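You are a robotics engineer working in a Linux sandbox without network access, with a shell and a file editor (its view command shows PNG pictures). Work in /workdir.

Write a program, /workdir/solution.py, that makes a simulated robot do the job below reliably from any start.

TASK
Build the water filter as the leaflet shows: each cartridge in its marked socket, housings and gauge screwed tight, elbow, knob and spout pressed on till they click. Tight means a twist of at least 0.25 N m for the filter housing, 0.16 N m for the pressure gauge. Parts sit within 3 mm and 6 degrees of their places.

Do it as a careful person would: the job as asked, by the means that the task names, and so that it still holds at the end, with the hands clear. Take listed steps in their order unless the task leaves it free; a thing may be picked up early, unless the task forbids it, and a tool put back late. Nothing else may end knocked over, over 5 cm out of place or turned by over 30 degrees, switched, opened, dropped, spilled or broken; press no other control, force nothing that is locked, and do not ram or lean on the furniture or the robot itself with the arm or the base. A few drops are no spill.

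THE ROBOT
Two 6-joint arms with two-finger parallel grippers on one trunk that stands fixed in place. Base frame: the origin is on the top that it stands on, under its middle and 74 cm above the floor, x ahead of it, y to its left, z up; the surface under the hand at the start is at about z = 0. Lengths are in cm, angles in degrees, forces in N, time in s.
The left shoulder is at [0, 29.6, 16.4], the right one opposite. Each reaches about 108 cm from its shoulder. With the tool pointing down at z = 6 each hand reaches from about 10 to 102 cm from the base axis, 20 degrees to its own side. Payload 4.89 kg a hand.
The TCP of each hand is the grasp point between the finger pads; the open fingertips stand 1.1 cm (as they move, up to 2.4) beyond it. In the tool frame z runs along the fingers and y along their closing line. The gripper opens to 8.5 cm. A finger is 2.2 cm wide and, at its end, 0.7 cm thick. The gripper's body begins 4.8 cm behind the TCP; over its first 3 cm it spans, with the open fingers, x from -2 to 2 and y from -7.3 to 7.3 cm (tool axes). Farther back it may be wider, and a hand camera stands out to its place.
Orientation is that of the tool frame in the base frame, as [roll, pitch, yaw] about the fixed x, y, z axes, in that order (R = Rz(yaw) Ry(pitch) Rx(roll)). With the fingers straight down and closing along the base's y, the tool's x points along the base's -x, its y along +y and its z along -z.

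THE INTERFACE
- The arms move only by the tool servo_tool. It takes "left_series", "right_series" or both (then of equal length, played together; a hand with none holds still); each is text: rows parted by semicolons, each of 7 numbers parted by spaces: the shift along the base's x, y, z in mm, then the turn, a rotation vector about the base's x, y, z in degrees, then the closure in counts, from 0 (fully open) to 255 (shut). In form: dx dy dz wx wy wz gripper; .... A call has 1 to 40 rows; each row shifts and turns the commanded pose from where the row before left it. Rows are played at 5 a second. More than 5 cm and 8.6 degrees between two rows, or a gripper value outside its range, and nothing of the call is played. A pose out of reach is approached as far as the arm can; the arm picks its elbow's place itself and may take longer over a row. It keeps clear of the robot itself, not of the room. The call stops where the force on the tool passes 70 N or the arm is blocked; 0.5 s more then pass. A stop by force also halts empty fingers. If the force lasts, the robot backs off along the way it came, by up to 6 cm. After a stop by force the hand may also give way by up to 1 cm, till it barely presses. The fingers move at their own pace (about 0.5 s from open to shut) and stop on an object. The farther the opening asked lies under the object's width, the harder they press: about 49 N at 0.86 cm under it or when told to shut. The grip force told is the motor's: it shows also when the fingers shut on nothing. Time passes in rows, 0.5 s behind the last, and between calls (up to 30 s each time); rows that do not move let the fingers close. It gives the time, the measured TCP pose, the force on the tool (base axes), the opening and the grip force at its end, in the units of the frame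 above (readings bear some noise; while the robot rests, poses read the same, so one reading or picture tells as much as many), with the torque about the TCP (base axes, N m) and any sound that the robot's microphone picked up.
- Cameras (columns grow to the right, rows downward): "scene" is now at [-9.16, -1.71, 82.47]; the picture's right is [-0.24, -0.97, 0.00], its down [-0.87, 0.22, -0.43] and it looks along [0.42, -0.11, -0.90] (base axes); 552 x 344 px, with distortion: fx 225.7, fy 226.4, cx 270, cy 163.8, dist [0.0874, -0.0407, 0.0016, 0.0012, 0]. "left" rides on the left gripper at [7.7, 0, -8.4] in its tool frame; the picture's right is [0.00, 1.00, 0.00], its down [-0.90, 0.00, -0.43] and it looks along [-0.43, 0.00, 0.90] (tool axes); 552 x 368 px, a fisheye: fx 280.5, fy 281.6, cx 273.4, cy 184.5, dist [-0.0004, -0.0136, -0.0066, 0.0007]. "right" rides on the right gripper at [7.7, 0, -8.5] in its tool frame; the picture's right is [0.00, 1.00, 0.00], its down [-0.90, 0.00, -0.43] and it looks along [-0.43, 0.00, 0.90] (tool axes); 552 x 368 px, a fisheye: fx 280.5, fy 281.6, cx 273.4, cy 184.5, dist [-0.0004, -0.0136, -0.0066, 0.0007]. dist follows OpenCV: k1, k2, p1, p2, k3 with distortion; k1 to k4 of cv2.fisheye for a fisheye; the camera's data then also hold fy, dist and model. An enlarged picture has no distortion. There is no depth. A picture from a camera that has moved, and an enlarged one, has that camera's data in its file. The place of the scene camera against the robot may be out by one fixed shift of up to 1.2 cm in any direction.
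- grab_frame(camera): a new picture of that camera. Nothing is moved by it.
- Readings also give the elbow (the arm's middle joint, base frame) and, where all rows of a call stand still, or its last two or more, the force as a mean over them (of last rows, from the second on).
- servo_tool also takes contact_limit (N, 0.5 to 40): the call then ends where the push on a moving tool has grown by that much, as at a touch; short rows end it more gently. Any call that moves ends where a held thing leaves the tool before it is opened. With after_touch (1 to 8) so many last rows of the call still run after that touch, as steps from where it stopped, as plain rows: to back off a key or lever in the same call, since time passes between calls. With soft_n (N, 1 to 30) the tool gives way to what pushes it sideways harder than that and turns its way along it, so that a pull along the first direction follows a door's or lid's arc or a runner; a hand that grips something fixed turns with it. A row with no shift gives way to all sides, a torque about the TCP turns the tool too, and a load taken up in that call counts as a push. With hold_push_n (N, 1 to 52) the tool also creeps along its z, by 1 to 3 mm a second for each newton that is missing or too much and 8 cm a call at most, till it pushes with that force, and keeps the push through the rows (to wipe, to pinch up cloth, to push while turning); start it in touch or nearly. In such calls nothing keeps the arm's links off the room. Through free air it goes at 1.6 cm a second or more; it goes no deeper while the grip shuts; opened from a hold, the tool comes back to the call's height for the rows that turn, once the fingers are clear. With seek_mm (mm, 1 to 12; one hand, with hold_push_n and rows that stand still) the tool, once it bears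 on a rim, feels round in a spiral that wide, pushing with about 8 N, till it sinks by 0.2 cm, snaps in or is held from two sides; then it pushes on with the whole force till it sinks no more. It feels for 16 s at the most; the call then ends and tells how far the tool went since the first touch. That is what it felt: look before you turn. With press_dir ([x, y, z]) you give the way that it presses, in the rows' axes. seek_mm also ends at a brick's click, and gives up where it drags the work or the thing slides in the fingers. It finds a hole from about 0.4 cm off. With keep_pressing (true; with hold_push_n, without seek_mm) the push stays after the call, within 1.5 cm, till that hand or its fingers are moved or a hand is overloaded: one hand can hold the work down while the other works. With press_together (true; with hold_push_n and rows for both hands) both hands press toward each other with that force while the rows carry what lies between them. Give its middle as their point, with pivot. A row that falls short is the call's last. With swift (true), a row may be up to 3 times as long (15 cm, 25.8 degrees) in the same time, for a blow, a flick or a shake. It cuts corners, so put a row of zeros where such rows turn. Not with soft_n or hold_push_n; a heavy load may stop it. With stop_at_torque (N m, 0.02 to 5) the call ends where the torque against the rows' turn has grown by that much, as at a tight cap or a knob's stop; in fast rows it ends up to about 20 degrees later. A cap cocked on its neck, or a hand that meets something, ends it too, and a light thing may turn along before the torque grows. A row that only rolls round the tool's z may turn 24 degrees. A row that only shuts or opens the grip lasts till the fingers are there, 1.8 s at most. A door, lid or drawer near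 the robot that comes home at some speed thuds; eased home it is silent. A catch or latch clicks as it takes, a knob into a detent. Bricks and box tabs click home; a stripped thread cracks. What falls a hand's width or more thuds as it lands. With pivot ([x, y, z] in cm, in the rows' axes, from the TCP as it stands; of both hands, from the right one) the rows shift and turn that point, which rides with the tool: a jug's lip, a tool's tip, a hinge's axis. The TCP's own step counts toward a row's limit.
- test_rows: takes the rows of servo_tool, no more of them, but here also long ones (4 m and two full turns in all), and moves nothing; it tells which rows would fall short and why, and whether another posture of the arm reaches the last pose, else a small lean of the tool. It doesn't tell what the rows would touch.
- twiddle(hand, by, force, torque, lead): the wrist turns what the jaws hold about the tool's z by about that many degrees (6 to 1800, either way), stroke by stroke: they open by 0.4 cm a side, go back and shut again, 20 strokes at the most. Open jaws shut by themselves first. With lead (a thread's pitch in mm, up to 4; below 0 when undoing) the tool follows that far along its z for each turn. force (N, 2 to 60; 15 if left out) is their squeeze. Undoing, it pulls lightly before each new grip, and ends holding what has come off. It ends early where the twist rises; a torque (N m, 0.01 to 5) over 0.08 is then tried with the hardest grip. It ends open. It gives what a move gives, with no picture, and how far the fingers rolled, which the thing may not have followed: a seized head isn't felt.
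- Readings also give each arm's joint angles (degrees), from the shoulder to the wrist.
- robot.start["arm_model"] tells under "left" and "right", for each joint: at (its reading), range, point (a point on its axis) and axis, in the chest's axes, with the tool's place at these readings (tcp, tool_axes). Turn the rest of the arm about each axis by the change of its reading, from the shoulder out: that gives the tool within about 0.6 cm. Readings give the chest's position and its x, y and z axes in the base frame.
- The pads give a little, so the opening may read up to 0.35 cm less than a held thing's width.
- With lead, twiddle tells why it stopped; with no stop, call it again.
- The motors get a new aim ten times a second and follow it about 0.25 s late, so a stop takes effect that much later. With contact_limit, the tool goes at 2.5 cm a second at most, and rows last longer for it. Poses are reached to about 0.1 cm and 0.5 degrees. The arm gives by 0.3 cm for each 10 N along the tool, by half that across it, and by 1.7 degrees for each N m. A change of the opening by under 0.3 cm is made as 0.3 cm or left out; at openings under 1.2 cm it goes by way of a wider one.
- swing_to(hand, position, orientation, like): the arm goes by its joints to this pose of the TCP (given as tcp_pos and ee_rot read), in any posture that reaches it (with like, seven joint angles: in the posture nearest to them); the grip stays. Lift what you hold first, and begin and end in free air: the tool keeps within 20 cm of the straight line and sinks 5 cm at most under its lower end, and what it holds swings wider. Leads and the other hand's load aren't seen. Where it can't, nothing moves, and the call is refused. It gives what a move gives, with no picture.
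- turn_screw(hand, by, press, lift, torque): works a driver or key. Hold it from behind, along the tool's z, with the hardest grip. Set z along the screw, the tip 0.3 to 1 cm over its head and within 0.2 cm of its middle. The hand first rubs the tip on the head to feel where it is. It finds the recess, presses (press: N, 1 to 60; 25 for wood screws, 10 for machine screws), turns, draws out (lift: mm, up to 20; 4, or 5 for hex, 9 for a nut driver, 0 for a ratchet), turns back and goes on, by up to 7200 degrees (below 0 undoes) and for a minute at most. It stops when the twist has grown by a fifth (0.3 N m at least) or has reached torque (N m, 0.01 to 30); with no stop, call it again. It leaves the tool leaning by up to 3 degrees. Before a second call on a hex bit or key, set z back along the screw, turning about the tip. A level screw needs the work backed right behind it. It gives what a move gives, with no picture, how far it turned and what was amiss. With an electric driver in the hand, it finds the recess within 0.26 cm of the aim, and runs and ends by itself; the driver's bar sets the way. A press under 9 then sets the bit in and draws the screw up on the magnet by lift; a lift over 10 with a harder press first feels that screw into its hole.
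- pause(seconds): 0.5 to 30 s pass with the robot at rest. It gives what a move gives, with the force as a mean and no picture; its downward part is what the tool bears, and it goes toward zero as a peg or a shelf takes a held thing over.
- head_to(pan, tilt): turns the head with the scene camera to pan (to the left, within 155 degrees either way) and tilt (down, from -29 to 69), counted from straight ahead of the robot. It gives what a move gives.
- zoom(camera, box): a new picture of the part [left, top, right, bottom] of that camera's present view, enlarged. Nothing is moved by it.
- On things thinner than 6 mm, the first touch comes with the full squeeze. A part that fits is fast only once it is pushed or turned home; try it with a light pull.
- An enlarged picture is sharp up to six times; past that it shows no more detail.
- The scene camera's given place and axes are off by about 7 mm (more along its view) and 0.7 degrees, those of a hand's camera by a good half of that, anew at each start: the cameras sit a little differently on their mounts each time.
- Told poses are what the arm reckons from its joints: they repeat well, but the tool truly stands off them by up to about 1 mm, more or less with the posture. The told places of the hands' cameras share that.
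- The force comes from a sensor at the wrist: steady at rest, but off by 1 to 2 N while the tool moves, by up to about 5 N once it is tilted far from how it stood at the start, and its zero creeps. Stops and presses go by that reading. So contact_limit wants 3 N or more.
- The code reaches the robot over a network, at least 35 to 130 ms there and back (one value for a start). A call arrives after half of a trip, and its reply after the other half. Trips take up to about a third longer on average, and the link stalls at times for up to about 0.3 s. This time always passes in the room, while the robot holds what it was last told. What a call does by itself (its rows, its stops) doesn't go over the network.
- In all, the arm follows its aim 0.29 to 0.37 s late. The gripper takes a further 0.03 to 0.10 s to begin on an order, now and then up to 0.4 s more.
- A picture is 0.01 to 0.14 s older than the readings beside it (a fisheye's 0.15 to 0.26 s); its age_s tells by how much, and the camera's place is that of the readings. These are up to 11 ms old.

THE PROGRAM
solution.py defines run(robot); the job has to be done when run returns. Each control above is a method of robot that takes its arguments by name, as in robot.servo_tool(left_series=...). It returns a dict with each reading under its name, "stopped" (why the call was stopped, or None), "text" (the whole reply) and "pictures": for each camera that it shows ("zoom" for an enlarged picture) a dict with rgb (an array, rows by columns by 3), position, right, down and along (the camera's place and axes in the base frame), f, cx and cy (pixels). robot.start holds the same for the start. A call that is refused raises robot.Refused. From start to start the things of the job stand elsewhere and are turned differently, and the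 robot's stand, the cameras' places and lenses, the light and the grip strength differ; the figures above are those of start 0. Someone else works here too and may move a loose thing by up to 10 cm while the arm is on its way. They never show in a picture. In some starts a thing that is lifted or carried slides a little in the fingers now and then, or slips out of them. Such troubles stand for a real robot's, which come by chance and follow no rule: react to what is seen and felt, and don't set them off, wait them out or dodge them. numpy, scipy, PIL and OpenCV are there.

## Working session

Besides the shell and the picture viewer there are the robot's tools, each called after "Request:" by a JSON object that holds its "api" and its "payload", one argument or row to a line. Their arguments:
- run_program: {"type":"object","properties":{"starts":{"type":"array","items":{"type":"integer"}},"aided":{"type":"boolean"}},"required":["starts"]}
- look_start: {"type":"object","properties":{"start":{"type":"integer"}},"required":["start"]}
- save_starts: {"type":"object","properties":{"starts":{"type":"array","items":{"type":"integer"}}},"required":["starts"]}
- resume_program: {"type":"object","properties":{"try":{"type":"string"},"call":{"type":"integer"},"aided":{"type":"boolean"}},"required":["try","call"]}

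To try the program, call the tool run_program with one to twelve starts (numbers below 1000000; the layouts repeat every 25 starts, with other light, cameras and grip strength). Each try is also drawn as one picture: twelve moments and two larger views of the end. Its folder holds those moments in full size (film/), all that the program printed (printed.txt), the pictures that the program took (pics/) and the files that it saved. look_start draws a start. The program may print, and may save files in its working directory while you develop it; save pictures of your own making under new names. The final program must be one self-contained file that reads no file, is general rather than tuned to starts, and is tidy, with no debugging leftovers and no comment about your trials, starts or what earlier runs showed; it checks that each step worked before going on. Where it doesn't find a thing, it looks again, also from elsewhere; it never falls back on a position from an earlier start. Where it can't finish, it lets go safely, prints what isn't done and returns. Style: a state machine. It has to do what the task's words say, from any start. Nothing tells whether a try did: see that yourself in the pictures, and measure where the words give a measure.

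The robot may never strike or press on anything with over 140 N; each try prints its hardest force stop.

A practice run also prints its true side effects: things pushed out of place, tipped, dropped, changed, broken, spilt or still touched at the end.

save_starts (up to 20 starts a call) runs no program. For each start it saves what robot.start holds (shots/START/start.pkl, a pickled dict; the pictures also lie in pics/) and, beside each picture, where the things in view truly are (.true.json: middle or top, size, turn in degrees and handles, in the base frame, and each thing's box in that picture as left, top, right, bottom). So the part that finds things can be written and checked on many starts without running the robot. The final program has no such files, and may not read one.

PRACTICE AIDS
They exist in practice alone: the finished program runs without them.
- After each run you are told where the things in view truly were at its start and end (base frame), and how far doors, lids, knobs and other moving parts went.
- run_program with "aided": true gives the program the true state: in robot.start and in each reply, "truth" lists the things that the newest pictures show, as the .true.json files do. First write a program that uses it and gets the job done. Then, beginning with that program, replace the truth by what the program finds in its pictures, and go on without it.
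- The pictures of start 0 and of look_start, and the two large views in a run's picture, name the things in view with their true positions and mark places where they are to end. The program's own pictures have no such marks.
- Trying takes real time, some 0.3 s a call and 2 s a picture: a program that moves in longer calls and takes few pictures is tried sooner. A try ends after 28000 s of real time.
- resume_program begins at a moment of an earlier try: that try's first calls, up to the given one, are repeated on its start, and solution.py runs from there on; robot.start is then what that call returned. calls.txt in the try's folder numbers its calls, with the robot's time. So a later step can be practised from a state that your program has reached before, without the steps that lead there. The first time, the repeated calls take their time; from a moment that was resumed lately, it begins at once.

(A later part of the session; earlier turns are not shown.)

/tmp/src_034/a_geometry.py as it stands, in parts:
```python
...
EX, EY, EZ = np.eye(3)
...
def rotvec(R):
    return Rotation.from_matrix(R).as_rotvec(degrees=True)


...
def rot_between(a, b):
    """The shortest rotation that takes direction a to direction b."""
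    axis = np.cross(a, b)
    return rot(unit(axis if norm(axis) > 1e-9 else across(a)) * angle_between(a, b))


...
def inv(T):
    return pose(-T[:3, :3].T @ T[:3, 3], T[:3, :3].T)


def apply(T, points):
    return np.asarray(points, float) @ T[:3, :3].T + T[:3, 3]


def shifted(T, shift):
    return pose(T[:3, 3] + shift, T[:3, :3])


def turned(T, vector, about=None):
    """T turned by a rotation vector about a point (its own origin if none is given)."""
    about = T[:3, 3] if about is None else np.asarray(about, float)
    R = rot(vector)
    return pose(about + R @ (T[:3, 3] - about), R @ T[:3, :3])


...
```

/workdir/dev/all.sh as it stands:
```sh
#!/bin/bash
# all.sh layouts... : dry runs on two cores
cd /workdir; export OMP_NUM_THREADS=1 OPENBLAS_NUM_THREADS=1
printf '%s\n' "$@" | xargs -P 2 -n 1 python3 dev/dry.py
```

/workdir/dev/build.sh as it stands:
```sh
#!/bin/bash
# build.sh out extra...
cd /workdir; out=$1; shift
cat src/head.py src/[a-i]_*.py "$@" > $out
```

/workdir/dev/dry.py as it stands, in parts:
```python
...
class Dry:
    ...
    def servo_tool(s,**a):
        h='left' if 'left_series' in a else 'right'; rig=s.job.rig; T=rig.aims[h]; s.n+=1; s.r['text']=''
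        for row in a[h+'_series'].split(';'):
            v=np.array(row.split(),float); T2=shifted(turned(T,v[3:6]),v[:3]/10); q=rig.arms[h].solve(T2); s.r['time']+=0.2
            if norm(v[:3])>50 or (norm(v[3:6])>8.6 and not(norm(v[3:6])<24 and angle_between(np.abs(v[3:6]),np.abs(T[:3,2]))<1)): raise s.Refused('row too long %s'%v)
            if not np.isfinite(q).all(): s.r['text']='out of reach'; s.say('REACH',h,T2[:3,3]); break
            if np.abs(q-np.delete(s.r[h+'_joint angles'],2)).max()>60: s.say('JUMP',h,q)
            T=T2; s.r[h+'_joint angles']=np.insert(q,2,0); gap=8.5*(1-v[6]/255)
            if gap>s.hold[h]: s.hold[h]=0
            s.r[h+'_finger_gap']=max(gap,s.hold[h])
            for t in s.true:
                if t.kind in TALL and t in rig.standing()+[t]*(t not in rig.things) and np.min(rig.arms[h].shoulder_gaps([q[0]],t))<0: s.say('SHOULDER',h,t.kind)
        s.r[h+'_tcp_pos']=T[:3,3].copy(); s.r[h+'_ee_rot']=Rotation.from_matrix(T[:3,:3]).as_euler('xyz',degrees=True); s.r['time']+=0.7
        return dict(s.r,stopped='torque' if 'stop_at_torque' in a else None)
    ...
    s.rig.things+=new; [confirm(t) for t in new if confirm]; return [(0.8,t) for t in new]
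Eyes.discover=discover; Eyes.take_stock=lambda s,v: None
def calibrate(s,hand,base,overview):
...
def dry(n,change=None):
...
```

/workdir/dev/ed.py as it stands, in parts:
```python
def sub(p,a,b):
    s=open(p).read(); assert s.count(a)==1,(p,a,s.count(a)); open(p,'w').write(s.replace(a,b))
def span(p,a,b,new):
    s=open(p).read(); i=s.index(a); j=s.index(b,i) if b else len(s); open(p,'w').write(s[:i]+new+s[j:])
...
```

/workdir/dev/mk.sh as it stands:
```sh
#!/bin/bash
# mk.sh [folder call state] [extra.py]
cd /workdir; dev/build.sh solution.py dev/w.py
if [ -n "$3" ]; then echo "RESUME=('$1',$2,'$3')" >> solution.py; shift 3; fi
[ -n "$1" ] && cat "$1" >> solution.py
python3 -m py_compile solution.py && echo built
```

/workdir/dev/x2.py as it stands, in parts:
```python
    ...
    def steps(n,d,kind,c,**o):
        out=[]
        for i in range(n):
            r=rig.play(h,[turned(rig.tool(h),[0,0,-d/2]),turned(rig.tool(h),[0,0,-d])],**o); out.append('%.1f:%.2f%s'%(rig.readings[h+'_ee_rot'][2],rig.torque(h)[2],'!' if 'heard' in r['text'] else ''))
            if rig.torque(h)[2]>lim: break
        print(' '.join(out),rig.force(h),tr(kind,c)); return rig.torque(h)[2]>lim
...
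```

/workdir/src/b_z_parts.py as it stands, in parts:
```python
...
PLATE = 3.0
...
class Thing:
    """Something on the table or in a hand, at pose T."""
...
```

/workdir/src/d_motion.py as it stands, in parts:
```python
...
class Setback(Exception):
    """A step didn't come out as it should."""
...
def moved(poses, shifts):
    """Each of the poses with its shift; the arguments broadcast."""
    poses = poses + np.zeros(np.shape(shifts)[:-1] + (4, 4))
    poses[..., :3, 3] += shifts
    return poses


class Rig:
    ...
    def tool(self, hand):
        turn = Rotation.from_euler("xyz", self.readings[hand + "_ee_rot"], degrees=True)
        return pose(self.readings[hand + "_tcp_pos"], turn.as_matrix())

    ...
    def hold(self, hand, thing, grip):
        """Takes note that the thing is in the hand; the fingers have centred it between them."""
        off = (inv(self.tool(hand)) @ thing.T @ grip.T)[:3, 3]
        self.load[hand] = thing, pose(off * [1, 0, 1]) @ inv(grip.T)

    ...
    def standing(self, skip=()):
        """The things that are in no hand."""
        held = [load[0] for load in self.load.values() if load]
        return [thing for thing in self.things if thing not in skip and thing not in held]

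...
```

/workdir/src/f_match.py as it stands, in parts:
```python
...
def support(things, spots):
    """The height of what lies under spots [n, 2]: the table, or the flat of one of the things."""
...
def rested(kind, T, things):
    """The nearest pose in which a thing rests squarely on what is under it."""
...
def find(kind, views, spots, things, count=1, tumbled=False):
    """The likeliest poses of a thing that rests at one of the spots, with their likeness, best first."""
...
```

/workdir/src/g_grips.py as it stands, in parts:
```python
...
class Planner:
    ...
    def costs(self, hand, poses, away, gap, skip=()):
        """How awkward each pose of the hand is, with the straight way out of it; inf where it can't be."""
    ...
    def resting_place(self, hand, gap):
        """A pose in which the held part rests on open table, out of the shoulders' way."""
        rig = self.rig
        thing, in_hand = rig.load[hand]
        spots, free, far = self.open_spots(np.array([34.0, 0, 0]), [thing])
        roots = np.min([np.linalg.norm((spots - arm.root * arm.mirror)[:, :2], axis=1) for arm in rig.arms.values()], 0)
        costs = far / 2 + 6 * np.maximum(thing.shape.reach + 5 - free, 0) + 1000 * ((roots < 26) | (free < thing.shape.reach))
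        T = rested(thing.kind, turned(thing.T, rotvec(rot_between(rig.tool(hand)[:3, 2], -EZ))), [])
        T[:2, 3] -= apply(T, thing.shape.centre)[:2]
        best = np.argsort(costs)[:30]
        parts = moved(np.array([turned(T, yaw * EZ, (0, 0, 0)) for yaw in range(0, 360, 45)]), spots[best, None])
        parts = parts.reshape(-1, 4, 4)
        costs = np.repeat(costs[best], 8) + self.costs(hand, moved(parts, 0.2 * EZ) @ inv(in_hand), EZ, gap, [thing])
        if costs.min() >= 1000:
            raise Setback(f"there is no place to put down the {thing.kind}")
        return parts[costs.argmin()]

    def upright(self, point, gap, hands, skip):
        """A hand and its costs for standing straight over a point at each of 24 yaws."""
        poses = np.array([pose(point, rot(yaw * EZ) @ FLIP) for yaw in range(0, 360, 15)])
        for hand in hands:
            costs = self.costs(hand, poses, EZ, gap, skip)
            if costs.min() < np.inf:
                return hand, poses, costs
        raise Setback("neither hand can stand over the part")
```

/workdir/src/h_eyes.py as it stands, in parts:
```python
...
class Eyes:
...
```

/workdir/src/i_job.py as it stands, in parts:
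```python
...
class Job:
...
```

```bash
cd /workdir && cat src/h_eyes.py; cat dev/w.py dev/ed.py dev/lg.sh
```

```text
# ----------------------------------------------------------------------------
# Looking: where the cameras go, and what is learnt from their views
# ----------------------------------------------------------------------------
KIT = {"base": 1, "leaflet": 1, "board": 1, "rest": 1, "gasket": 3, "housing": 3, "mineral": 1, "carbon": 1,
       "sediment": 1, "gauge": 1, "knob": 1, "elbow": 1, "spout": 1, "strainer": 1}  # the most striking first
TALL = ("housing", *CARTRIDGES)
FURNITURE = ("base", "leaflet", "board", "rest")
TABLE = np.mgrid[-12:73:0.5, -82:82.5:0.5].reshape(2, -1).T
BACK = TABLE[(TABLE[:, 0] > 50) & (np.abs(TABLE[:, 1]) < 40)]
STATIONS = [(52, 62), (28, 62), (4, 62), (4, 38), (28, 38), (52, 38), (52, 13), (28, 13), (4, 13)]
LOOK_BACK = np.array([0.0, 16.0, 76.0, 34.0, 90.0, 0.0])  # joints at which a hand's camera sees its own arm's foot
UNSEEN_FLOOR = 27.0  # the hands stay this high till the leaflet is found
GLIMPSED, LIKELY, SEEN = 0.3, 0.42, 0.55  # grades of likeness


def around(point, radius):
    return TABLE[np.linalg.norm(TABLE - point[:2], axis=1) < radius]


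def all_round(slant):
    return [sight_line(azimuth, slant) for azimuth in range(0, 360, 30)]


class Eyes:
    def __init__(self, rig):
        self.rig = rig
        self.cameras = {hand: HandCamera(rig, hand) for hand in HANDS}
        self.head = HeadCamera(rig, "scene")
        self.base = None
        self.mounted = []
        self.lost = []  # where things were last known that have gone from there

    # --- taking views ---
    def station(self, point, distance, wanted, hands=HANDS, yaw=None, skip=(), others=None):
        """Takes a free hand to where it sees a point from about a wanted side. Gives its camera, or None."""
        rig, options = self.rig, []
        for hand in (hand for hand in hands if not rig.load[hand]):
            for share in (1, 0.8, 1.25, 0.65):
                found = self.cameras[hand].vantage(point, share * distance, wanted, yaw, skip, others)
                if found:
                    options.append((found[0] + 50 * abs(share - 1) + 12 * hands.index(hand), hand, found[1]))
                    if found[0] < 25:
                        break
            if options and min(option[0] for option in options) < 15:
                break
        for _, hand, joints in sorted(options, key=lambda option: option[0])[:2]:
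            try:
                if others is None:
                    self.clear_sight(OTHER[hand], (rig.arms[hand].tool(joints) @ self.cameras[hand].place)[:3, 3], point)
                rig.travel(hand, joints, polite=others is not None)
                return self.cameras[hand]
            except NoWay:
                continue
        return None

    def clear_sight(self, hand, eye, point):
        """Parks an arm that holds nothing, if it is in the line of sight."""
        rig = self.rig
        for k, joints in enumerate([] if rig.load[hand] else [rig.joints(hand), *rig.parks(hand)]):
            a, b, r = rig.arms[hand].links(joints)
            if (segment_gaps(eye, point, a, b) - r)[3:].min() > 6:
                if k:
                    rig.travel(hand, joints, polite=True)
                break

    def look(self, point, size, distance, wanted, hands=None, yaw=None, skip=()):
        """A list with one view of a point, or with none where no camera gets to see it."""
        hands = hands or (HANDS if point[1] > 0 else HANDS[::-1])
        camera = self.station(point, distance, wanted, hands, yaw, skip)
        return [camera.view(point, size)] if camera else []

    def expect(self, views, without=()):
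        for view in views:
            view.expect([thing for thing in self.rig.things if thing not in without])

    # --- the first looks ---
    def check_shoulder(self, hand):
        """Finds the tall things within the sweep of an arm's shoulder, without turning that."""
        rig, camera = self.rig, self.cameras[hand]
        foot = rig.arms[hand].root * rig.arms[hand].mirror * [1, 1, 0]
        with contextlib.suppress(NoWay):
            rig.travel(hand, LOOK_BACK + rig.joints(hand) * np.eye(6)[0], polite=True)
        self.head.face(foot)
        ahead = yaw_of(rig.tool(hand)[:3, 3] - foot)
        from_the_front = [camera.view(foot + 15 * heading(ahead + side) + 4 * EZ, 40) for side in (-65, 65)]
        for views, doubt in ((from_the_front, 1.0), ([self.head.view(foot * [0.5, 0.8, 0], 56)], 2.5)):
            def confirm(thing):
                thing.doubt = doubt
                return self.follow(thing, [views[0].closer(thing)], 1.0) > LIKELY - 0.02

            views[0].camera.learn_table(views)
            for kind in TALL:
                self.discover(kind, views, around(foot, 27), 1, 0.25, confirm)

    def overview(self, wanted=-EZ):
        """Views of all the table from high up, and of the leaflet behind it."""
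        rig, views = self.rig, []
        for hand, side in (("left", 1), ("right", -1)):
            rig.travel(OTHER[hand], rig.parks(OTHER[hand])[1], polite=True)
            for x, y in STATIONS:
                views += self.look(np.array([x, side * y, 0.0]), 48, 50, wanted, (hand, OTHER[hand]))
            views += self.look(np.array([60, side * 10, 8.0]), 80, 55, sight_line(0, 40), (hand,), yaw=180)
        for camera in self.cameras.values():
            camera.learn_table([view for view in views if view.camera is camera])
        return views

    def discover(self, kind, views, spots, count, least, confirm=None, tumbled=False):
        """Adds up to so many things of a kind that show in the views and are confirmed. Gives them with their likeness."""
        def has_room(thing):
            skin = apply(thing.T, thing.shape.skin)
            return all((other.distance(skin) < -0.3).mean() < 0.1 and (other.kind != kind or norm(other.centre - thing.centre) > 1)
                       for other in things if other is not thing)

        things, found = self.rig.things, []
        self.expect(views)
        candidates = [(score, Thing(kind, T)) for score, T in find(kind, views, spots, self.rig.standing(), count, tumbled)]
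        for score, thing in [(score, thing) for score, thing in candidates if score > least and not mistaken(thing, views)]:
            if len(found) < count and has_room(thing):
                things.append(thing)
                if (confirm is None or confirm(thing)) and has_room(thing):
                    found.append((score, thing))
                else:
                    things.remove(thing)
        return found

    def calibrate(self, hand, base, overview):
        """Finds how a hand's camera sits on its mount, from views of the base. Gives the base's likeness in them."""
        camera = self.cameras[hand]
        away = -90 if hand == "left" else 90
        views = [view for view in overview if view.camera is camera]
        for azimuth, slant, distance, yaw in ((0, 0, 40, 0), (0, 0, 24, 180), (away, 36, 30, away + 180),
                                              (away + 120, 36, 30, away + 300), (away - 120, 36, 30, away + 60)):
            views += self.look(base.centre, 30, distance, sight_line(azimuth, slant), (hand,), yaw, [base])
        self.expect(views, [base])
        views = [view for view in views if view.share(base) > 0.4]
        tracked = [(view, *track(base.shape, base.T, [view], [1.2, 1.2, 0.8, 1, 1, 2])) for view in views]
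        tracked = [(view, T) for view, score, T in tracked if score > GLIMPSED]
        if len(tracked) < 3:
            return 0.0
        views, starts = map(list, zip(*tracked))
        base.T = fit(base.shape, base.T, views, [9, 9, 0.02, 0.05, 0.05, 9], 0.2, calibrate=True, starts=starts)
        return sharp_likeness(base.shape, base.T, views)

    # --- loose parts ---
    def follow(self, thing, views, spread=0.6):
        """Sets the pose of a thing at rest by the views, if they show it about where it was. Gives its likeness."""
        shape, others = thing.shape, self.rig.standing([thing])
        self.expect(views, [thing])
        turn = np.degrees(spread / shape.reach)
        score, T = track(shape, thing.T, views, [spread, spread, 0.3, 0.4 * turn, 0.4 * turn, turn])
        flat = fit(shape, rested(thing.kind, T, others), views, [1, 1, 0.03, 0.5, 0.5, 9], 0.3)
        flat_score = sharp_likeness(shape, flat, views)
        T = flat if flat_score > 0.75 * score else T
        if mistaken(Thing(thing.kind, T), views):
            return 0.0
        if max(score, flat_score) > LIKELY:
            thing.T = T
        return max(score, flat_score)

    def examine(self, thing):
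        """Close views of a thing, from more sides where the first leaves doubt, if they bear out that it is there."""
        views, wanted = [], all_round(36)
        for enough in (SEEN, LIKELY + 0.04, LIKELY):
            views += self.look(thing.centre, 2 * thing.shape.reach + 6, 24, wanted, skip=[thing])
            score = self.follow(thing, views, 0.6 + thing.doubt / 2) if views else 0.0
            if score > enough:
                thing.doubt = 0.0
                return views
            if score < enough - 0.2:
                break
            wanted = [sight for sight in all_round(36) if all(angle_between(sight, view.T[:3, 2]) > 40 for view in views)] or -EZ
        return []

    # --- things that have gone ---
    def missing(self):
        kinds = [thing.kind for thing in self.rig.things]
        return {kind: count - kinds.count(kind) for kind, count in KIT.items() if kinds.count(kind) < count}

    def forget(self, thing):
        self.lost.append(thing.centre * [1, 1, 0])
        for things in (self.rig.things, self.mounted):
            if thing in things:
                things.remove(thing)

    def take_stock(self, views):
        """Forgets the loose things that should be in plain view but don't show."""
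        for thing in self.rig.standing([self.base, *self.mounted]):
            near = showing(views, thing.centre, 0.0)
            self.expect(near, [thing])
            plain = [view for view in near if view.share(thing) > 0.8 and thing.kind != "leaflet"]
            if plain and likeness(thing.shape, thing.T[None], plain, 0.4)[0] < 0.2:
                self.forget(thing)

    def sweeps(self):
        """Ever wider looks for what has gone: the views of each, and the spots to search in them."""
        for point in self.lost:
            yield self.look(point, 40, 40, -EZ), around(point, 20)
        for point in self.lost:
            views = [view for side in (0, 120, 240) for view in self.look(point, 46, 40, sight_line(side, 36))]
            yield views, around(point, 28)
        for wanted in (-EZ, all_round(36)):
            yield self.overview(wanted), TABLE

    # --- parts in a hand ---
    def weigh_up(self, hand, views, spread):
        """Sets how the held part sits in a hand by the views. Gives its likeness."""
        rig = self.rig
        thing, in_hand = rig.load[hand]
        self.expect(views, [thing])
        best = 0.0
        for spread, most in ((spread, 10), (2.0, 25)):  # it may have slid or swung between the fingers
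            turn = min(np.degrees(spread / thing.shape.reach), most)
            score, found = track(thing.shape, in_hand, views, [spread, 0.15, spread, 2, turn, turn / (1 + most // 20)], hand)
            if score > max(best * 1.25, GLIMPSED - 0.05):
                best, rig.load[hand], thing.T = score, (thing, found), rig.tool(hand) @ found
            if best > SEEN:
                break
        if not best:
            raise Setback(f"the {thing.kind} isn't to be seen in the {hand} hand")
        return best

    # --- the base and what is on it ---
    def seating(self, part, views):
        """The likeness of a mounted part in the views, and by what shift it is out of its place."""
        self.expect(views, [part])
        score, T = track(part.shape, part.T, views, [0.08, 0.08, 0.5, 3, 3, 1])
        return score, difference(part.T, T)[0]

    def move_base(self, T):
        change = T @ inv(self.base.T)
        for thing in self.mounted:
            thing.T = change @ thing.T
        self.base.T = T

    def anchor(self, views, spread):
        """Sets the base's pose by the views, then each view's place by the base. Gives the base's likeness."""
        base = self.base
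        self.expect(views, [base])
        score, T = track(base.shape, base.T, views, [spread, spread, 0, 0, 0, 3 * spread])
        if score > GLIMPSED:
            self.move_base(T)
            for view in views:
                view.carrier = T @ inv(fit(base.shape, T, [view], [0.15, 0.15, 0.1, 0.3, 0.3, 0.3], 0.25)) @ view.carrier
        return score

    def refind_base(self):
        """Looks for the base where it was and round there, from one side after another. Tells whether it shows."""
        base = self.base
        for wanted in (-EZ, sight_line(0, 36), sight_line(120, 36), sight_line(240, 36)):
            views = self.look(base.centre, 52, 44, wanted, skip=[base, *self.mounted])
            if not views:
                continue
            self.expect(views, [base, *self.mounted])
            former, tried = base.T, []
            for T in [former, *[T for _, T in find("base", views, around(base.centre, 14), [], 1)]]:
                if angle_between(former[:3, 0], T[:3, 0]) < 60:
                    self.move_base(T)
                    self.expect(views, [base])
                    tried.append(track(base.shape, T, views, [0.9, 0.9, 0, 0, 0, 2.7]))
            score, T = max(tried, key=lambda found: found[0])
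            self.move_base(T if score > LIKELY else former)
            if score > LIKELY:
                return True
        return False


# ---- development wrapper: logs, state snapshots, resume ----
import pickle,time,traceback,os,sys,io
RESUME=None
NAMES={'base':'filter base','gasket':'rubber gasket','sediment':'sediment cartridge','carbon':'carbon cartridge','mineral':'mineral cartridge','housing':'filter housing','strainer':'mesh strainer','elbow':'inlet elbow','gauge':'pressure gauge','knob':'tap knob','spout':'swan-neck spout','leaflet':'water filter leaflet','rest':'gasket rest','board':'fittings board'}
np.set_printoptions(suppress=True,precision=2,linewidth=200)
class Counted:
    def __init__(s,robot,n=0): s._r=robot; s.n=n; s.start=robot.start; s.Refused=robot.Refused; s.pics=0
    def __getattr__(s,k):
        if k.startswith('_'): raise AttributeError(k)
        f=getattr(s._r,k)
        def g(**a):
            s.n+=1; r=f(**a); s.last=r
            if k=='servo_tool': trace(s,a,r)
            return r
        return g
LOG=None
def log(*a): print(*a,file=LOG,flush=True)
def trace(s,a,r):
    h='left' if 'left_series' in a else 'right'; o={k:v for k,v in a.items() if 'series' not in k and k!='press_dir'}
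    ex=[x.replace(' the force on the tool changed by as much as was asked; the commanded pose now lies on the row\'s line, as far along as',' touch')[:170] for x in r['text'].split('\n') if not x.startswith(('time:','left_','right_','chest','head pan','left joints','right joints'))]
    log('      #%d %s n%d'%(s.n,h[0],a[h+'_series'].count(';')+1),*['%s=%s'%(k[:6],v) for k,v in o.items()],r[h+'_tcp_pos'],r[h+'_ee_rot'],'F',r[h+'_force'],'T',r[h+'_ft_torque'],'g',r[h+'_finger_gap'],r[h+'_grasp_force'],ex or '')
def err(rig,th):
    c=[t for t in rig.readings.get('truth') or [] if t['name']==NAMES[th.kind]]
    if not c: return ''
    t=min(c,key=lambda t:norm(t['centre']-th.centre)); return 'err %s'%(th.centre-t['centre'])
def spy(cls,name,show):
    f=getattr(cls,name)
    def g(s,*a,**k):
        pre=show(s,a,None,None); r=f(s,*a,**k); log('   ',name,'#%d'%s.rig.robot.n,show(s,a,r,pre)); return r
    setattr(cls,name,g)
def dd(A,B): a,b=difference(A,B); return '%s %s'%(a,b.round(1))
spy(Eyes,'follow',lambda s,a,r,p: a[0].T.copy() if p is None else '%s %.2f views %d at %s moved %s %s'%(a[0].kind,r,len(a[1]),a[0].centre,dd(p,a[0].T),err(s.rig,a[0])))
spy(Eyes,'weigh_up',lambda s,a,r,p: s.rig.load[a[0]][1].copy() if p is None else '%.2f views %d in-hand change %s foot %s %s'%(r,len(a[1]),dd(p,s.rig.load[a[0]][1]),s.rig.load[a[0]][0].T[:3,3],err(s.rig,s.rig.load[a[0]][0])))
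spy(Eyes,'anchor',lambda s,a,r,p: s.base.T.copy() if p is None else '%.2f moved %s nudges %s %s'%(r,dd(p,s.base.T),[str(apply(v.carrier@inv(v.tools[v.camera.name]),s.rig.tool(a[0][0].camera.name)[:3,3]*[1,1,0]+4*EZ)-s.rig.tool(a[0][0].camera.name)[:3,3]*[1,1,0]-4*EZ) for v in a[0]],err(s.rig,s.base)))
spy(Eyes,'calibrate',lambda s,a,r,p: 1 if p is None else '%s %.2f error %s base %s'%(a[0],r,dd(np.eye(4),s.cameras[a[0]].error),a[1].centre))
spy(Eyes,'seating',lambda s,a,r,p: 1 if p is None else '%s %.2f views %d off %s %s'%(a[0].kind,r[0],len(a[1]),r[1],err(s.rig,a[0])))
spy(Job,'lift_off',lambda s,a,r,p: 1 if p is None else 'high %.2f'%r)
spy(Eyes,'forget',lambda s,a,r,p: 1 if p is None else '%s %s %s'%(a[0].kind,a[0].centre,err(s.rig,a[0])))
spy(Planner,'pick',lambda s,a,r,p: 1 if p is None else r and '%s %s lean %.0f on %s'%(r[0],r[1].way,(25*r[1].cost)**.5,r[3]))
spy(Planner,'meeting',lambda s,a,r,p: 1 if p is None else 'lean %.0f at %s'%((25*r[0].cost)**.5,r[1][:3,3]))
spy(Job,'push',lambda s,a,r,p: 1 if p is None else '%s N foot %.2f (entered %.2f home %.2f) click %s'%(a[0],s.part.T[2,3],s.step.entered,s.step.home,s.rig.clicked))
spy(Job,'tighten',lambda s,a,r,p: 1 if p is None else str(r))
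_find=find
def find(kind,*a,**k):
    t=time.process_time(); r=_find(kind,*a,**k); log('    find',kind,['%.2f %s'%(s,apply(T,SHAPES[kind].centre).round(1)) for s,T in r[:5 if KIT[kind]>1 else 3]],'%.0fs'%(time.process_time()-t)); return r
class Pick(pickle.Pickler):
    def persistent_id(s,o):
        if isinstance(o,Counted): return 'robot'
        if isinstance(o,Shape): return ('shape',[k for k,v in SHAPES.items() if v is o][0])
        if isinstance(o,Step): return ('step',STEPS.index(o))
        if isinstance(o,type) and o.__name__ in globals() and globals()[o.__name__] is o: return ('class',o.__name__)
        if isinstance(o,View):
            if not hasattr(o,'file'):
                o.file=os.path.abspath('view_%d_%d.pkl'%(o.call,id(o)%1000))
                pickle.dump({k:(cv2.imencode('.png',v)[1] if k=='rgb' else v) for k,v in o.__dict__.items() if k not in('camera','logs','colours','edge_distance','range')},open(o.file,'wb'))
            return ('view',os.path.basename(o.file),o.camera)
class Unpick(pickle.Unpickler):
    def persistent_load(s,p):
        if p=='robot': return s.robot
        if p[0]=='view':
            v=View.__new__(View); v.__dict__.update(pickle.load(open([d+'/'+p[1] for d in s.dirs if os.path.exists(d+'/'+p[1])][0],'rb'))); v.rgb=cv2.imdecode(v.rgb,-1); v.camera=p[2]; del v.file; return v
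        return {'shape':SHAPES,'step':STEPS,'class':globals()}[p[0]][p[1]]
RECENT=[]
_vinit=View.__init__
def vinit(s,picture,camera): _vinit(s,picture,camera); s.call=camera.rig.robot.n; s.truth=camera.rig.readings.get('truth'); RECENT.append(s)
View.__init__=vinit
def snapshot(job,name):
    keep=job.rig.readings; job.rig.readings={k:v for k,v in keep.items() if k!='pictures'}; job.recent=list(RECENT); RECENT.clear()
    lenses={c:c.lens for c in (*job.eyes.cameras.values(),job.eyes.head)}
    for c,l in lenses.items(): c.lens=dict(l,rgb=np.zeros(l['rgb'].shape[:2]+(0,)))
    Pick(open('state_%d_%s.pkl'%(job.rig.robot.n,name),'wb')).dump(job); job.rig.readings=keep
def restore(folder,call,name,robot):
    import glob
    d=(glob.glob('/workdir/runs/%s'%folder) or glob.glob('/workdir/runs/%s*'%folder))[0]; u=Unpick(open(glob.glob('%s/state_%d_%s.pkl'%(d,call,name))[0],'rb')); u.robot=robot; u.dirs=[d]; return u.load()
STATES=[k for k in 'check_shoulders survey next_step locate pick pass_over set_aside carry aim insert strip_down press screw inspect tick_off recover search finish give_up make_room refind_base take_stock'.split() if hasattr(Job,k)]
def logged(name):
    f=getattr(Job,name)
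    def g(s):
        snapshot(s,name); log('%s #%d t%.0f cpu%.0f %s'%(name.upper(),s.rig.robot.n,s.rig.readings['time'],time.process_time(),s.steps[0].kind if s.steps else ''))
        try: return f(s)
        except BaseException as e:
            log('  !!',repr(e),[(x.name,x.lineno) for x in traceback.extract_tb(e.__traceback__) if x.name!='g']); print('  in',name,'#%d'%s.rig.robot.n)
            try: snapshot(s,'failed')
            except Exception: pass
            raise
    g.__name__=name; setattr(Job,name,g)
for k in STATES: logged(k)
def run(robot):
    global LOG
    LOG=open('log.txt','w')
    if RESUME:
        job=restore(*RESUME[:3],Counted(robot,RESUME[1])); first=getattr(job,RESUME[2]); job.check_shoulders=first; Job.__getstate__=lambda s:{k:v for k,v in s.__dict__.items() if k!='check_shoulders'}
    else: job=Job(Counted(robot))
    for o,k,v in ((job,'fast',False),(job.eyes,'lost',[]),(job,'shifted',[]),(job.planner,'tried',collections.Counter()),(job.rig,'came_by',{h:[] for h in HANDS}),(job.rig,'bumped',False),*[(t,'doubt',0.0) for t in job.rig.things]): o.__dict__.setdefault(k,v)
    job.rig.__dict__.setdefault('clicked',False); job.rig.__dict__.setdefault('aims',{h:job.rig.tool(h) for h in HANDS})
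    if job.eyes.base:
        for th in job.rig.things: u,_,vt=np.linalg.svd(th.T[:3,:3]); th.T=pose(th.T[:3,3],u@vt)
    if 'before' in globals(): before(job)
    job.run(); import resource; print('end #%d t%.0f cpu%.0f left %d mem %d'%(job.rig.robot.n,job.rig.readings['time'],time.process_time(),len(job.steps),resource.getrusage(0).ru_maxrss/1e3))
def sub(p,a,b):
    s=open(p).read(); assert s.count(a)==1,(p,a,s.count(a)); open(p,'w').write(s.replace(a,b))
def span(p,a,b,new):
    s=open(p).read(); i=s.index(a); j=s.index(b,i) if b else len(s); open(p,'w').write(s[:i]+new+s[j:])
A,B,P,C,M,V,F,G,H,J=['/workdir/src/'+x for x in 'a_geometry.py b_shapes.py b_z_parts.py c_arms.py d_motion.py e_views.py f_match.py g_grips.py h_eyes.py i_job.py'.split()]
W='/workdir/dev/w.py'
#!/bin/bash
# lg.sh 030_start1 [width] : log without the call trace
d=/workdir/runs/$1; [ -d $d ] || d=$(ls -d /workdir/runs/${1}* | tail -1); grep -v '^      #' $d/log.txt | cut -c1-${2:-200}
```

```bash
cd /workdir && python3 - <<'E'
exec(open('dev/ed.py').read())
sub(H,"turn / (1 + most // 20)]","min(turn, 12)]")
sub('/workdir/dev/dry.py',"s.r[h+'_finger_gap']=max(gap,s.hold[h])","s.r[h+'_finger_gap']=max(gap,s.hold[h]); s.r[h+'_grasp_force']=20*(s.hold[h]>0)")
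sub('/workdir/dev/dry.py',"Eyes.discover=discover;","Eyes.refind_base=lambda s: True; Eyes.discover=discover;")
E
cat src/f_match.py; (dev/all.sh $(seq 0 24) > /tmp/dry.txt 2>&1 &)
```

```text
# ----------------------------------------------------------------------------
# Finding: shapes are matched to the edges and colours of views, then fitted to the edges
# ----------------------------------------------------------------------------
# Poses are in the base frame or, where a holder is named, in that hand's tool frame.
def to_camera(view, holder):
    return inv(view.T) @ view.tools[holder] if holder else inv(view.T)


def mean_of(values, counted):
    return (values * counted).sum(1) / (counted.sum(1) + 1e-6)


def likeness(shape, poses, views, tolerance, holder=None, whole=False, stride=1, lenient=False):
    """How well the shape, at each of the poses, explains the views: 0 to 1. With whole, glimpses count for little."""
    total, weight = np.zeros((2, len(poses)))
    spreads = LENIENT_SPREADS if holder or lenient else SPREADS
    for view in views:
        C = to_camera(view, holder)
        centres = apply(C, poses[:, :3, :3] @ shape.centre + poses[:, :3, 3])
        size = np.array(view.rgb.shape[1::-1]) / 2
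        reach = 0.5 * shape.reach * view.f / np.maximum(centres[:, 2:], 1)
        inside = np.flatnonzero((np.abs(view.pixels(centres) - size) < size + reach).all(1) & (centres[:, 2] > 4))
        local = (C @ poses[inside]).astype(np.float32)
        directions = (-(centres[inside, None].astype(np.float32) @ local[:, :3, :3])[:, 0] @ DIRECTIONS.T).argmax(1)
        for direction in np.unique(directions):
            chosen = directions == direction
            R, shift = local[chosen, :3, :3].transpose(0, 2, 1), local[chosen, None, :3, 3]
            points, tangents, spots, materials = (part[::stride] for part in shape.probes(direction))
            points, tangents = points @ R + shift, tangents @ R
            row, column, seen = view.shows(points)
            along = tangents[..., :2] * points[..., 2:] - points[..., :2] * tangents[..., 2:]
            bins = np.rint(np.arctan2(along[..., 1], along[..., 0]) * 8 / np.pi).astype(int) % 8
            off = view.edge_distance[bins, row, column] / (1.5 + tolerance * view.f / np.maximum(points[..., 2], 1))
            edges, share = mean_of(np.maximum(1 - off * off, 0), seen), seen.mean(1) ** (3 if whole else 1)
            row, column, seen = view.shows(spots @ R + shift)
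            odd = (view.colours[row >> 1, column >> 1] - view.camera.table - LOOKS[materials]) / spreads[materials]
            colours = mean_of(1 / (1 + ((odd * odd).sum(-1) / 8) ** 2), seen)
            total[inside[chosen]] += share * edges * colours
            weight[inside[chosen]] += share
    return total / (weight + min(0.2, 2 / shape.reach))


def jiggled(shape, poses, spread, count, random):
    """Each pose, and copies of it that are shifted and turned about the shape's centre at random."""
    six = random.normal(size=(len(poses), count, 6)) * spread
    six[:, 0] = 0
    R = Rotation.from_rotvec(six[..., 3:].reshape(-1, 3), degrees=True).as_matrix().reshape(-1, count, 3, 3)
    new = np.repeat(poses[:, None], count, 1)
    centres = new[..., :3, :3] @ shape.centre + new[..., :3, 3] + six[..., :3]
    new[..., :3, :3] = R @ new[..., :3, :3]
    new[..., :3, 3] = centres - new[..., :3, :3] @ shape.centre
    return new


def distinct(shape, poses, scores, apart, count):
    """The best poses that lie so far apart or face another way."""
    order = np.argsort(-scores)[:60 * count]
    marks = np.hstack([poses[order, :3, :3] @ shape.centre + poses[order, :3, 3],
                       poses[order, :3, 2] * apart, poses[order, :3, 0] * apart * (not shape.round)])
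    kept, left = [], np.ones(len(order), bool)
    while left.any() and len(kept) < count:
        kept.append(order[left.argmax()])
        left &= np.linalg.norm(marks - marks[left.argmax()], axis=1) > apart
    return poses[kept]


def search(shape, poses, views, tolerance, spread, count, holder=None, whole=False):
    """Homes in from guesses that are good to a tolerance. Gives the best poses that differ."""
    random = np.random.default_rng(0)
    if len(poses) > 2000:
        chunks = np.array_split(poses, len(poses) // 100000 + 1)
        rough = np.concatenate([likeness(shape, chunk, views, tolerance, holder, whole, 4) for chunk in chunks])
        poses = poses[np.argsort(-rough)[:2000 + len(poses) // 50]]
    poses = poses.astype(float)
    poses = distinct(shape, poses, likeness(shape, poses, views, tolerance, holder, whole), 1.5 * tolerance, 8 * count)
    for level, keep in ((0.7, 6), (0.5, 4), (0.35, 3), (0.25, 2), (0.15, 1.5), (0.1, 1)):
        tries = jiggled(shape, poses, level * np.asarray(spread), 50, random)
        scores = likeness(shape, tries.reshape(-1, 4, 4), views, level * tolerance, holder, whole).reshape(len(poses), -1)
        poses = distinct(shape, tries[np.arange(len(poses)), scores.argmax(1)], scores.max(1), tolerance, int(keep * count))
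    return poses


def edge_points(shape, T, view, radius, holder):
    """Outline points of the shape, and for each the plane through the eye in which the picture has its edge."""
    C = to_camera(view, holder) @ T
    points, tangents, weights = shape.edges(inv(C)[:3, 3], 160 + 24 * shape.reach)
    seen = view.shows(apply(C, points))[2]
    points, tangents, weights, whole = points[seen], tangents[seen], weights[seen], weights.sum()
    if len(points) < 8:
        return points[:0], points[:0], weights[:0]
    u = view.pixels(apply(C, points))
    along = unit(view.pixels(apply(C, points + 0.01 * tangents)) - u)
    normal = along[:, ::-1] * [1, -1]
    reach = 2 + radius * view.f / apply(C, shape.centre)[2]
    steps = np.arange(-int(reach) - 1.5, int(reach) + 1.6, 0.5)
    profile = 0
    for aside in (-2, 0, 2):
        grid = (u[:, None] + steps[:, None] * normal[:, None] + aside * along[:, None]).astype(np.float32)
        profile += cv2.remap(view.logs, grid, None, cv2.INTER_LINEAR, borderMode=cv2.BORDER_REPLICATE) * (LOG_STEP / 3)
    slope = np.linalg.norm(profile[:, 2:] - profile[:, :-2], axis=2)
    before, peak, after, steps = slope[:, :-2], slope[:, 1:-1], slope[:, 2:], steps[2:-2]
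    merit = np.sqrt(peak.clip(0, 0.15)) * np.exp(-(steps / reach) ** 2) * ((peak >= before) & (peak > after) & (peak > 0.015))
    best = np.arange(len(u)), merit.argmax(1)
    offset = steps[best[1]] + 0.25 * ((before - after) / np.minimum(before - 2 * peak + after, -1e-6))[best].clip(-1, 1)
    found = u + offset[:, None] * normal
    planes = unit(np.column_stack([normal * view.f, ((view.middle - found) * normal).sum(1)]))
    return points, planes, weights / whole * (merit[best] > 0) * (peak[best] / 0.06).clip(0, 1)


def fit(shape, T, views, slack, radius=0.3, holder=None, calibrate=False, starts=None):
    """Fits the pose to the edges in the views. The slack tells how far (cm, degrees) it may be off in each way.

    With calibrate, the error of the views' camera is fitted too; starts are each view's own first poses."""
    first, camera = T, views[0].camera
    slack = np.concatenate([slack, [0.5] * 6 if calibrate else [1e-6] * 6])
    while radius > 0.04:
        found = [edge_points(shape, own, view, radius, holder) for view, own in zip(views, starts or [T] * len(views))]
        for scale in (9.0, 9.0, 3.0, 1.0, 1.0) if starts else (2.0, 1.0, 1.0):
            centre = apply(T, shape.centre)
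            away = np.concatenate([centre - apply(first, shape.centre), difference(first, T)[1],
                                   *difference(np.eye(4), camera.error if calibrate else np.eye(4))])
            stiffness, pull = np.diag(slack ** -2.0), -away / slack ** 2
            for view, (points, planes, weights) in zip(views, found):
                C, world = to_camera(view, holder), apply(T, points)
                local = apply(C, world)
                miss, push = (local * planes).sum(1), planes @ C[:3, :3]
                mount = camera.error @ view.told
                back, lever = -planes @ mount[:3, :3].T, apply(mount, local) - camera.error[:3, 3]
                J = np.hstack([push, np.radians(np.cross(world - centre, push)), back, np.radians(np.cross(lever, back))])
                noise = 0.02 + 0.3 * local[:, 2] / view.f
                weights = 20 * weights / noise ** 2 / (1 + (miss / (scale * (noise + radius / 4))) ** 2)
                stiffness, pull = stiffness + J.T @ (J * weights[:, None]), pull - J.T @ (weights * miss)
            step = np.linalg.solve(stiffness, pull)
            T = shifted(turned(T, step[3:6], centre), step[:3])
            if calibrate:
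                camera.error = shifted(turned(camera.error, step[9:]), step[6:9])
        radius, starts = radius * 0.62, None
    return pose(T[:3, 3], rot_between(first[:3, 2], T[:3, 2]) @ first[:3, :3]) if shape.round else T


def support(things, spots):
    """The height of what lies under spots [n, 2]: the table, or the flat of one of the things."""
    height = np.zeros(len(spots))
    for thing in things:
        local = apply(inv(thing.T), np.column_stack([spots, 0 * height]))
        if thing.kind in FLATS:
            inside = (np.abs(local[:, :2]) < thing.shape.boxes[0][1][:2]).all(1)
            height[inside] = FLATS[thing.kind]
    return height


def rested(kind, T, things):
    """The nearest pose in which a thing rests squarely on what is under it."""
    shape, R = SHAPES[kind], T[:3, :3]
    ups = [unit(R[2] * [1, 1, 0]) * norm(rest[2, :2]) + rest[2, 2] * EZ if shape.round else rest[2] for rest in RESTS[kind]]
    up = max(ups, key=lambda up: R[2] @ up)
    centre = apply(T, shape.centre)
    T = turned(T, rotvec(rot_between(R @ up, EZ)), centre)
    return shifted(T, (support(things, centre[None, :2])[0] - apply(T, shape.skin)[:, 2].min()) * EZ)


def find(kind, views, spots, things, count=1, tumbled=False):
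    """The likeliest poses of a thing that rests at one of the spots, with their likeness, best first."""
    shape = SHAPES[kind]
    tolerance = min(0.45 + 0.09 * shape.reach, 1.8)
    grid = tolerance * 1.1
    spots = np.unique(np.round(spots / grid), axis=0) * grid
    places = np.column_stack([spots, support(things, spots)])
    for thing in things:
        places = places[thing.distance(places + 0.2 * EZ) > 0]
    if not len(places) or not views:
        return []
    poses = []
    for R in RESTS[kind][:None if tumbled else USUAL_RESTS.get(kind, 1)]:
        steps = 1 if shape.round and abs(R[2, 2]) > 0.99 else int(4 * shape.reach / tolerance) + 4
        for yaw in FACING.get(kind, np.arange(steps) * 360 / steps):
            T = pose((0, 0, 0), rot([0, 0, yaw]) @ R)
            T[:3, 3] = -np.append(apply(T, shape.centre)[:2], apply(T, shape.skin)[:, 2].min())
            poses.append(np.repeat(T[None].astype(np.float32), len(places), 0))
            poses[-1][:, :3, 3] += places
    turn = np.degrees(tolerance / shape.reach)
    loose = 0.0 if kind in FLATS or kind in FACING else 3.0 if tumbled else 1.0
    spread = [tolerance, tolerance, 0.5 * loose ** 0.5, 0.25 * turn * loose, 0.25 * turn * loose, turn]
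    poses = np.vstack(poses)
    poses = search(shape, poses, views, tolerance, spread, count + 3, whole=True)
    slack = [1, 1, 0.02 + 0.3 * loose, 0.1 + 3 * loose, 0.1 + 3 * loose, 5]
    poses = np.array([fit(shape, T, showing(views, apply(T, shape.centre), shape.reach), slack, 0.15) for T in poses])
    scores = likeness(shape, poses, views, 0.06 + 0.01 * shape.reach, whole=True)
    return [(scores[k], poses[k]) for k in np.argsort(-scores)]


def showing(views, point, reach):
    """The views whose pictures take in some of what lies within reach of a point."""
    def margin(view):
        local = apply(inv(view.T), point)
        size = np.array(view.rgb.shape[1::-1]) / 2
        return (size - np.abs(view.pixels(local) - size)).min() * max(local[2], 0.5) / view.f

    return [view for view in views if margin(view) > -reach / 2] or views[:1]


def sharp_likeness(shape, T, views, holder=None, lenient=False):
    return likeness(shape, T[None], views, 0.06 + 0.01 * shape.reach, holder, lenient=lenient)[0]


def mistaken(thing, views):
    """Whether a cartridge looks more like one of the other two."""
    return thing.kind in CARTRIDGES and thing.kind != max(CARTRIDGES, key=lambda kind: sharp_likeness(SHAPES[kind], thing.T, views))


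def track(shape, T, views, spread, holder=None):
    """The likeness and the pose of a thing that is expected at T, give or take a spread (cm, degrees)."""
    def oddness(other):
        off = np.concatenate([apply(other, shape.centre) - apply(T, shape.centre), difference(T, other)[1]])
        return ((off / (spread + 0.05)) ** 2).sum()

    spread = np.asarray(spread, float)
    guesses = jiggled(shape, T[None], spread, 400, np.random.default_rng(0))[0]
    starts = [T, *search(shape, guesses, views, max(0.6 * spread[:3].max(), 0.25), 0.6 * spread, 2, holder)]
    fits = [fit(shape, T, views, spread + 0.01, 0.15, holder, starts=[start] * len(views)) for start in starts]
    best = max(fits, key=lambda T: sharp_likeness(shape, T, views, holder, True) - (0.04 if holder else 0.01) * oddness(T))
    return sharp_likeness(shape, best, views, holder), best
```

```bash
cd /workdir && cat > /tmp/e4.py <<'E'
exec(open('/workdir/dev/ed.py').read())
span(G,"        T = rested(thing.kind, turned(thing.T, rotvec(","    def upright(",'''        best = np.argsort(costs)[:30]
        as_held = turned(thing.T, rotvec(rot_between(rig.tool(hand)[:3, 2], -EZ)))
        for T in (rested(thing.kind, as_held, []), as_held):
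            T = shifted(T, -np.append(apply(T, thing.shape.centre)[:2], apply(T, thing.shape.skin)[:, 2].min()))
            parts = moved(np.array([turned(T, yaw * EZ, (0, 0, 0)) for yaw in range(0, 360, 45)]), spots[best, None])
            parts = parts.reshape(-1, 4, 4)
            total = np.repeat(costs[best], 8) + self.costs(hand, moved(parts, 0.2 * EZ) @ inv(in_hand), EZ, gap, [thing])
            if total.min() < 1000:
                return parts[total.argmin()]
        raise Setback(f"there is no place to put down the {thing.kind}")

''')
sub(G,'"""A pose in which the held part rests on open table, out of the shoulders\' way."""','"""A pose for the held part on open table, out of the shoulders\' way; if it can be, one in which it rests."""')
sub(H,'''        candidates = [(score, Thing(kind, T)) for score, T in find(kind, views, spots, self.rig.standing(), count, tumbled)]
''','''        on_base = support(self.rig.standing(), spots) == PLATE  # searched apart, as the base's own fittings look like parts
        candidates = [(score, Thing(kind, T)) for area in (spots[~on_base], spots[on_base & tumbled]) if len(area)
                      for score, T in find(kind, views, area, self.rig.standing(), count, tumbled)]
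        candidates.sort(key=lambda candidate: -candidate[0])
''')
E
python3 /tmp/e4.py && dev/mk.sh 034_start24 152 strip_down /dev/null; cat /tmp/dry.txt; ls runs/034_start24/state_* | head -30 | xargs -n1 basename | tr '\n' ' '; grep -E '^ +#(14[6-9]|15[0-9]|16[0-9]|17[0-5]) ' runs/034_start24/log.txt | cut -c1-170
```

```text
built
state_0_check_shoulders.pkl state_106_carry.pkl state_108_aim.pkl state_127_insert.pkl state_128_failed.pkl state_128_recover.pkl state_132_carry.pkl state_136_aim.pkl state_149_insert.pkl state_152_strip_down.pkl state_175_inspect.pkl state_179_failed.pkl state_179_recover.pkl state_182_inspect.pkl state_187_strip_down.pkl state_18_survey.pkl state_199_inspect.pkl state_203_tick_off.pkl state_204_locate.pkl state_204_next_step.pkl state_206_pick.pkl state_217_carry.pkl state_218_failed.pkl state_218_recover.pkl state_221_next_step.pkl state_221_search.pkl state_232_locate.pkl state_232_next_step.pkl state_234_locate.pkl state_234_make_room.pkl       #147 r n2 [29.03, 15.81, 7.32] [179.9, 0.4, -57.8] F [0.8, -0.3, 0.0] T [0.03, 0.12, 0.02] g 0.69 50.1 
      #148 r n2 [29.14, 15.86, 7.3] [180.0, 0.4, -57.8] F [0.2, -0.4, -0.2] T [0.07, 0.05, 0.01] g 0.69 50.4 
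      #149 r n2 [29.14, 15.87, 7.39] [180.0, 0.4, -57.8] F [0.1, 0.2, 0.2] T [-0.02, 0.02, 0.01] g 0.69 50.5 
      #150 r n20 contac=3.5 [29.13, 15.88, 6.81] [180.0, 0.4, -57.8] F [0.4, -0.4, 0.6] T [0.07, 0.06, 0.01] g 0.69 50.2 ['stopped in row 7 (right hand): touch the tool g
      #151 r n1 [29.11, 15.87, 6.81] [180.0, 0.4, -57.8] F [0.1, -0.2, -0.1] T [0.03, 0.02, 0.0] g 1.68 0.0 
      #152 r n3 [29.11, 15.84, 9.6] [180.0, 0.4, -57.8] F [0.6, -0.1, -0.3] T [0.01, 0.09, -0.01] g 1.68 0.0 
      #153 r n1 [29.11, 15.85, 9.6] [180.0, 0.4, -57.8] F [0.9, -0.1, 0.0] T [0.02, 0.13, 0.0] g 5.28 0.1 
      #154 l n27 [34.08, 80.04, 37.99] [179.8, -0.1, -110.6] F [-0.2, 0.0, -0.7] T [0.0, -0.05, 0.0] g 8.53 0.0 
      #155 r n12 [31.37, 17.24, 7.76] [179.9, -0.2, -135.1] F [0.7, -0.5, 0.3] T [0.04, 0.11, 0.0] g 5.28 0.0 
      #156 r n2 [31.32, 17.34, 7.71] [179.9, -0.2, -135.0] F [0.9, -0.5, 0.0] T [0.08, 0.13, 0.02] g 5.28 0.0 
      #157 r n13 contac=12 [31.27, 17.46, 6.23] [179.8, -0.1, -135.0] F [-1.5, 1.6, 1.0] T [0.03, 0.09, 0.03] g 5.08 1.7 ['stopped in row 12 (right hand): touch the tool 
      #158 r n3 [31.39, 17.16, 8.77] [179.9, 0.0, -135.0] F [0.3, 0.0, -0.4] T [-0.02, 0.04, -0.02] g 5.36 0.0 
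      #159 r n1 [31.38, 17.17, 8.77] [179.9, 0.0, -135.0] F [0.4, -0.2, -0.7] T [0.02, 0.05, -0.01] g 5.75 0.0 
      #160 r n2 [31.34, 17.27, 7.73] [179.9, -0.1, -135.0] F [0.5, -0.1, 0.5] T [0.02, 0.09, 0.0] g 5.75 0.1 
      #161 r n13 contac=12 [31.35, 17.25, 5.14] [179.9, 0.0, -135.0] F [0.5, 0.3, 1.0] T [-0.05, 0.09, 0.02] g 5.75 0.3 
      #162 r n3 [31.3, 17.31, 8.04] [179.9, 0.0, -135.0] F [0.6, -0.3, -0.3] T [0.05, 0.11, 0.0] g 5.75 0.1 
      #163 r n1 [31.29, 17.32, 8.05] [179.9, 0.0, -135.0] F [0.3, -0.2, -0.4] T [0.03, 0.05, 0.01] g 5.28 0.2 
      #164 r n14 [31.31, 17.23, 7.71] [179.9, 0.2, -45.2] F [0.0, 0.1, 0.5] T [-0.02, 0.02, -0.01] g 5.28 0.0 
      #165 r n2 [31.31, 17.24, 7.69] [179.9, 0.2, -45.3] F [0.4, 0.0, 0.2] T [0.01, 0.07, 0.0] g 5.28 0.2 
      #166 r n2 [31.27, 17.3, 7.71] [179.9, 0.2, -45.3] F [0.6, -0.2, 0.5] T [0.02, 0.11, 0.0] g 5.28 0.1 
      #167 r n2 [31.35, 17.31, 7.74] [179.9, 0.2, -45.3] F [0.3, 0.1, 0.2] T [-0.02, 0.07, 0.01] g 5.28 0.1 
      #168 r n14 contac=12 [31.44, 17.39, 6.11] [180.0, 0.2, -45.2] F [2.1, 1.0, 1.0] T [0.06, 0.09, 0.01] g 5.28 0.8 ['stopped in row 13 (right hand): touch the tool got
      #169 r n3 [31.24, 17.21, 8.64] [180.0, 0.2, -45.3] F [0.5, 0.0, 0.0] T [-0.01, 0.08, -0.02] g 5.28 0.0 
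      #170 r n1 [31.25, 17.22, 8.64] [179.8, -0.3, -45.3] F [0.6, -0.1, -0.3] T [0.0, 0.1, -0.02] g 5.75 0.0 
      #171 r n2 [31.36, 17.25, 7.74] [179.7, -0.3, -45.3] F [0.7, -0.1, 0.7] T [0.03, 0.1, 0.0] g 5.75 0.0 
      #172 r n2 [31.26, 17.28, 7.76] [179.8, -0.3, -45.3] F [-0.1, -0.3, 0.3] T [0.04, 0.02, 0.01] g 5.75 0.0 
      #173 r n2 [31.33, 17.32, 7.74] [179.8, -0.3, -45.3] F [0.6, -0.3, 0.0] T [0.06, 0.09, 0.01] g 5.75 0.0 
      #174 r n14 contac=12 [31.34, 17.33, 5.11] [179.8, -0.3, -45.3] F [0.4, 0.1, 0.6] T [-0.03, 0.1, 0.0] g 5.75 0.4 
      #175 r n3 [31.34, 17.3, 7.96] [179.8, -0.3, -45.3] F [0.8, -0.1, -0.1] T [0.0, 0.11, -0.02] g 5.75 0.1 
```

```bash
cd /workdir && cat > /tmp/one.py <<'E'
def before(job):
    job.steps[:]=job.steps[:1]; Job.finish=lambda s:None
E
dev/mk.sh 034_start24 152 strip_down /tmp/one.py; cat /tmp/dry.txt
```

```text
built
```

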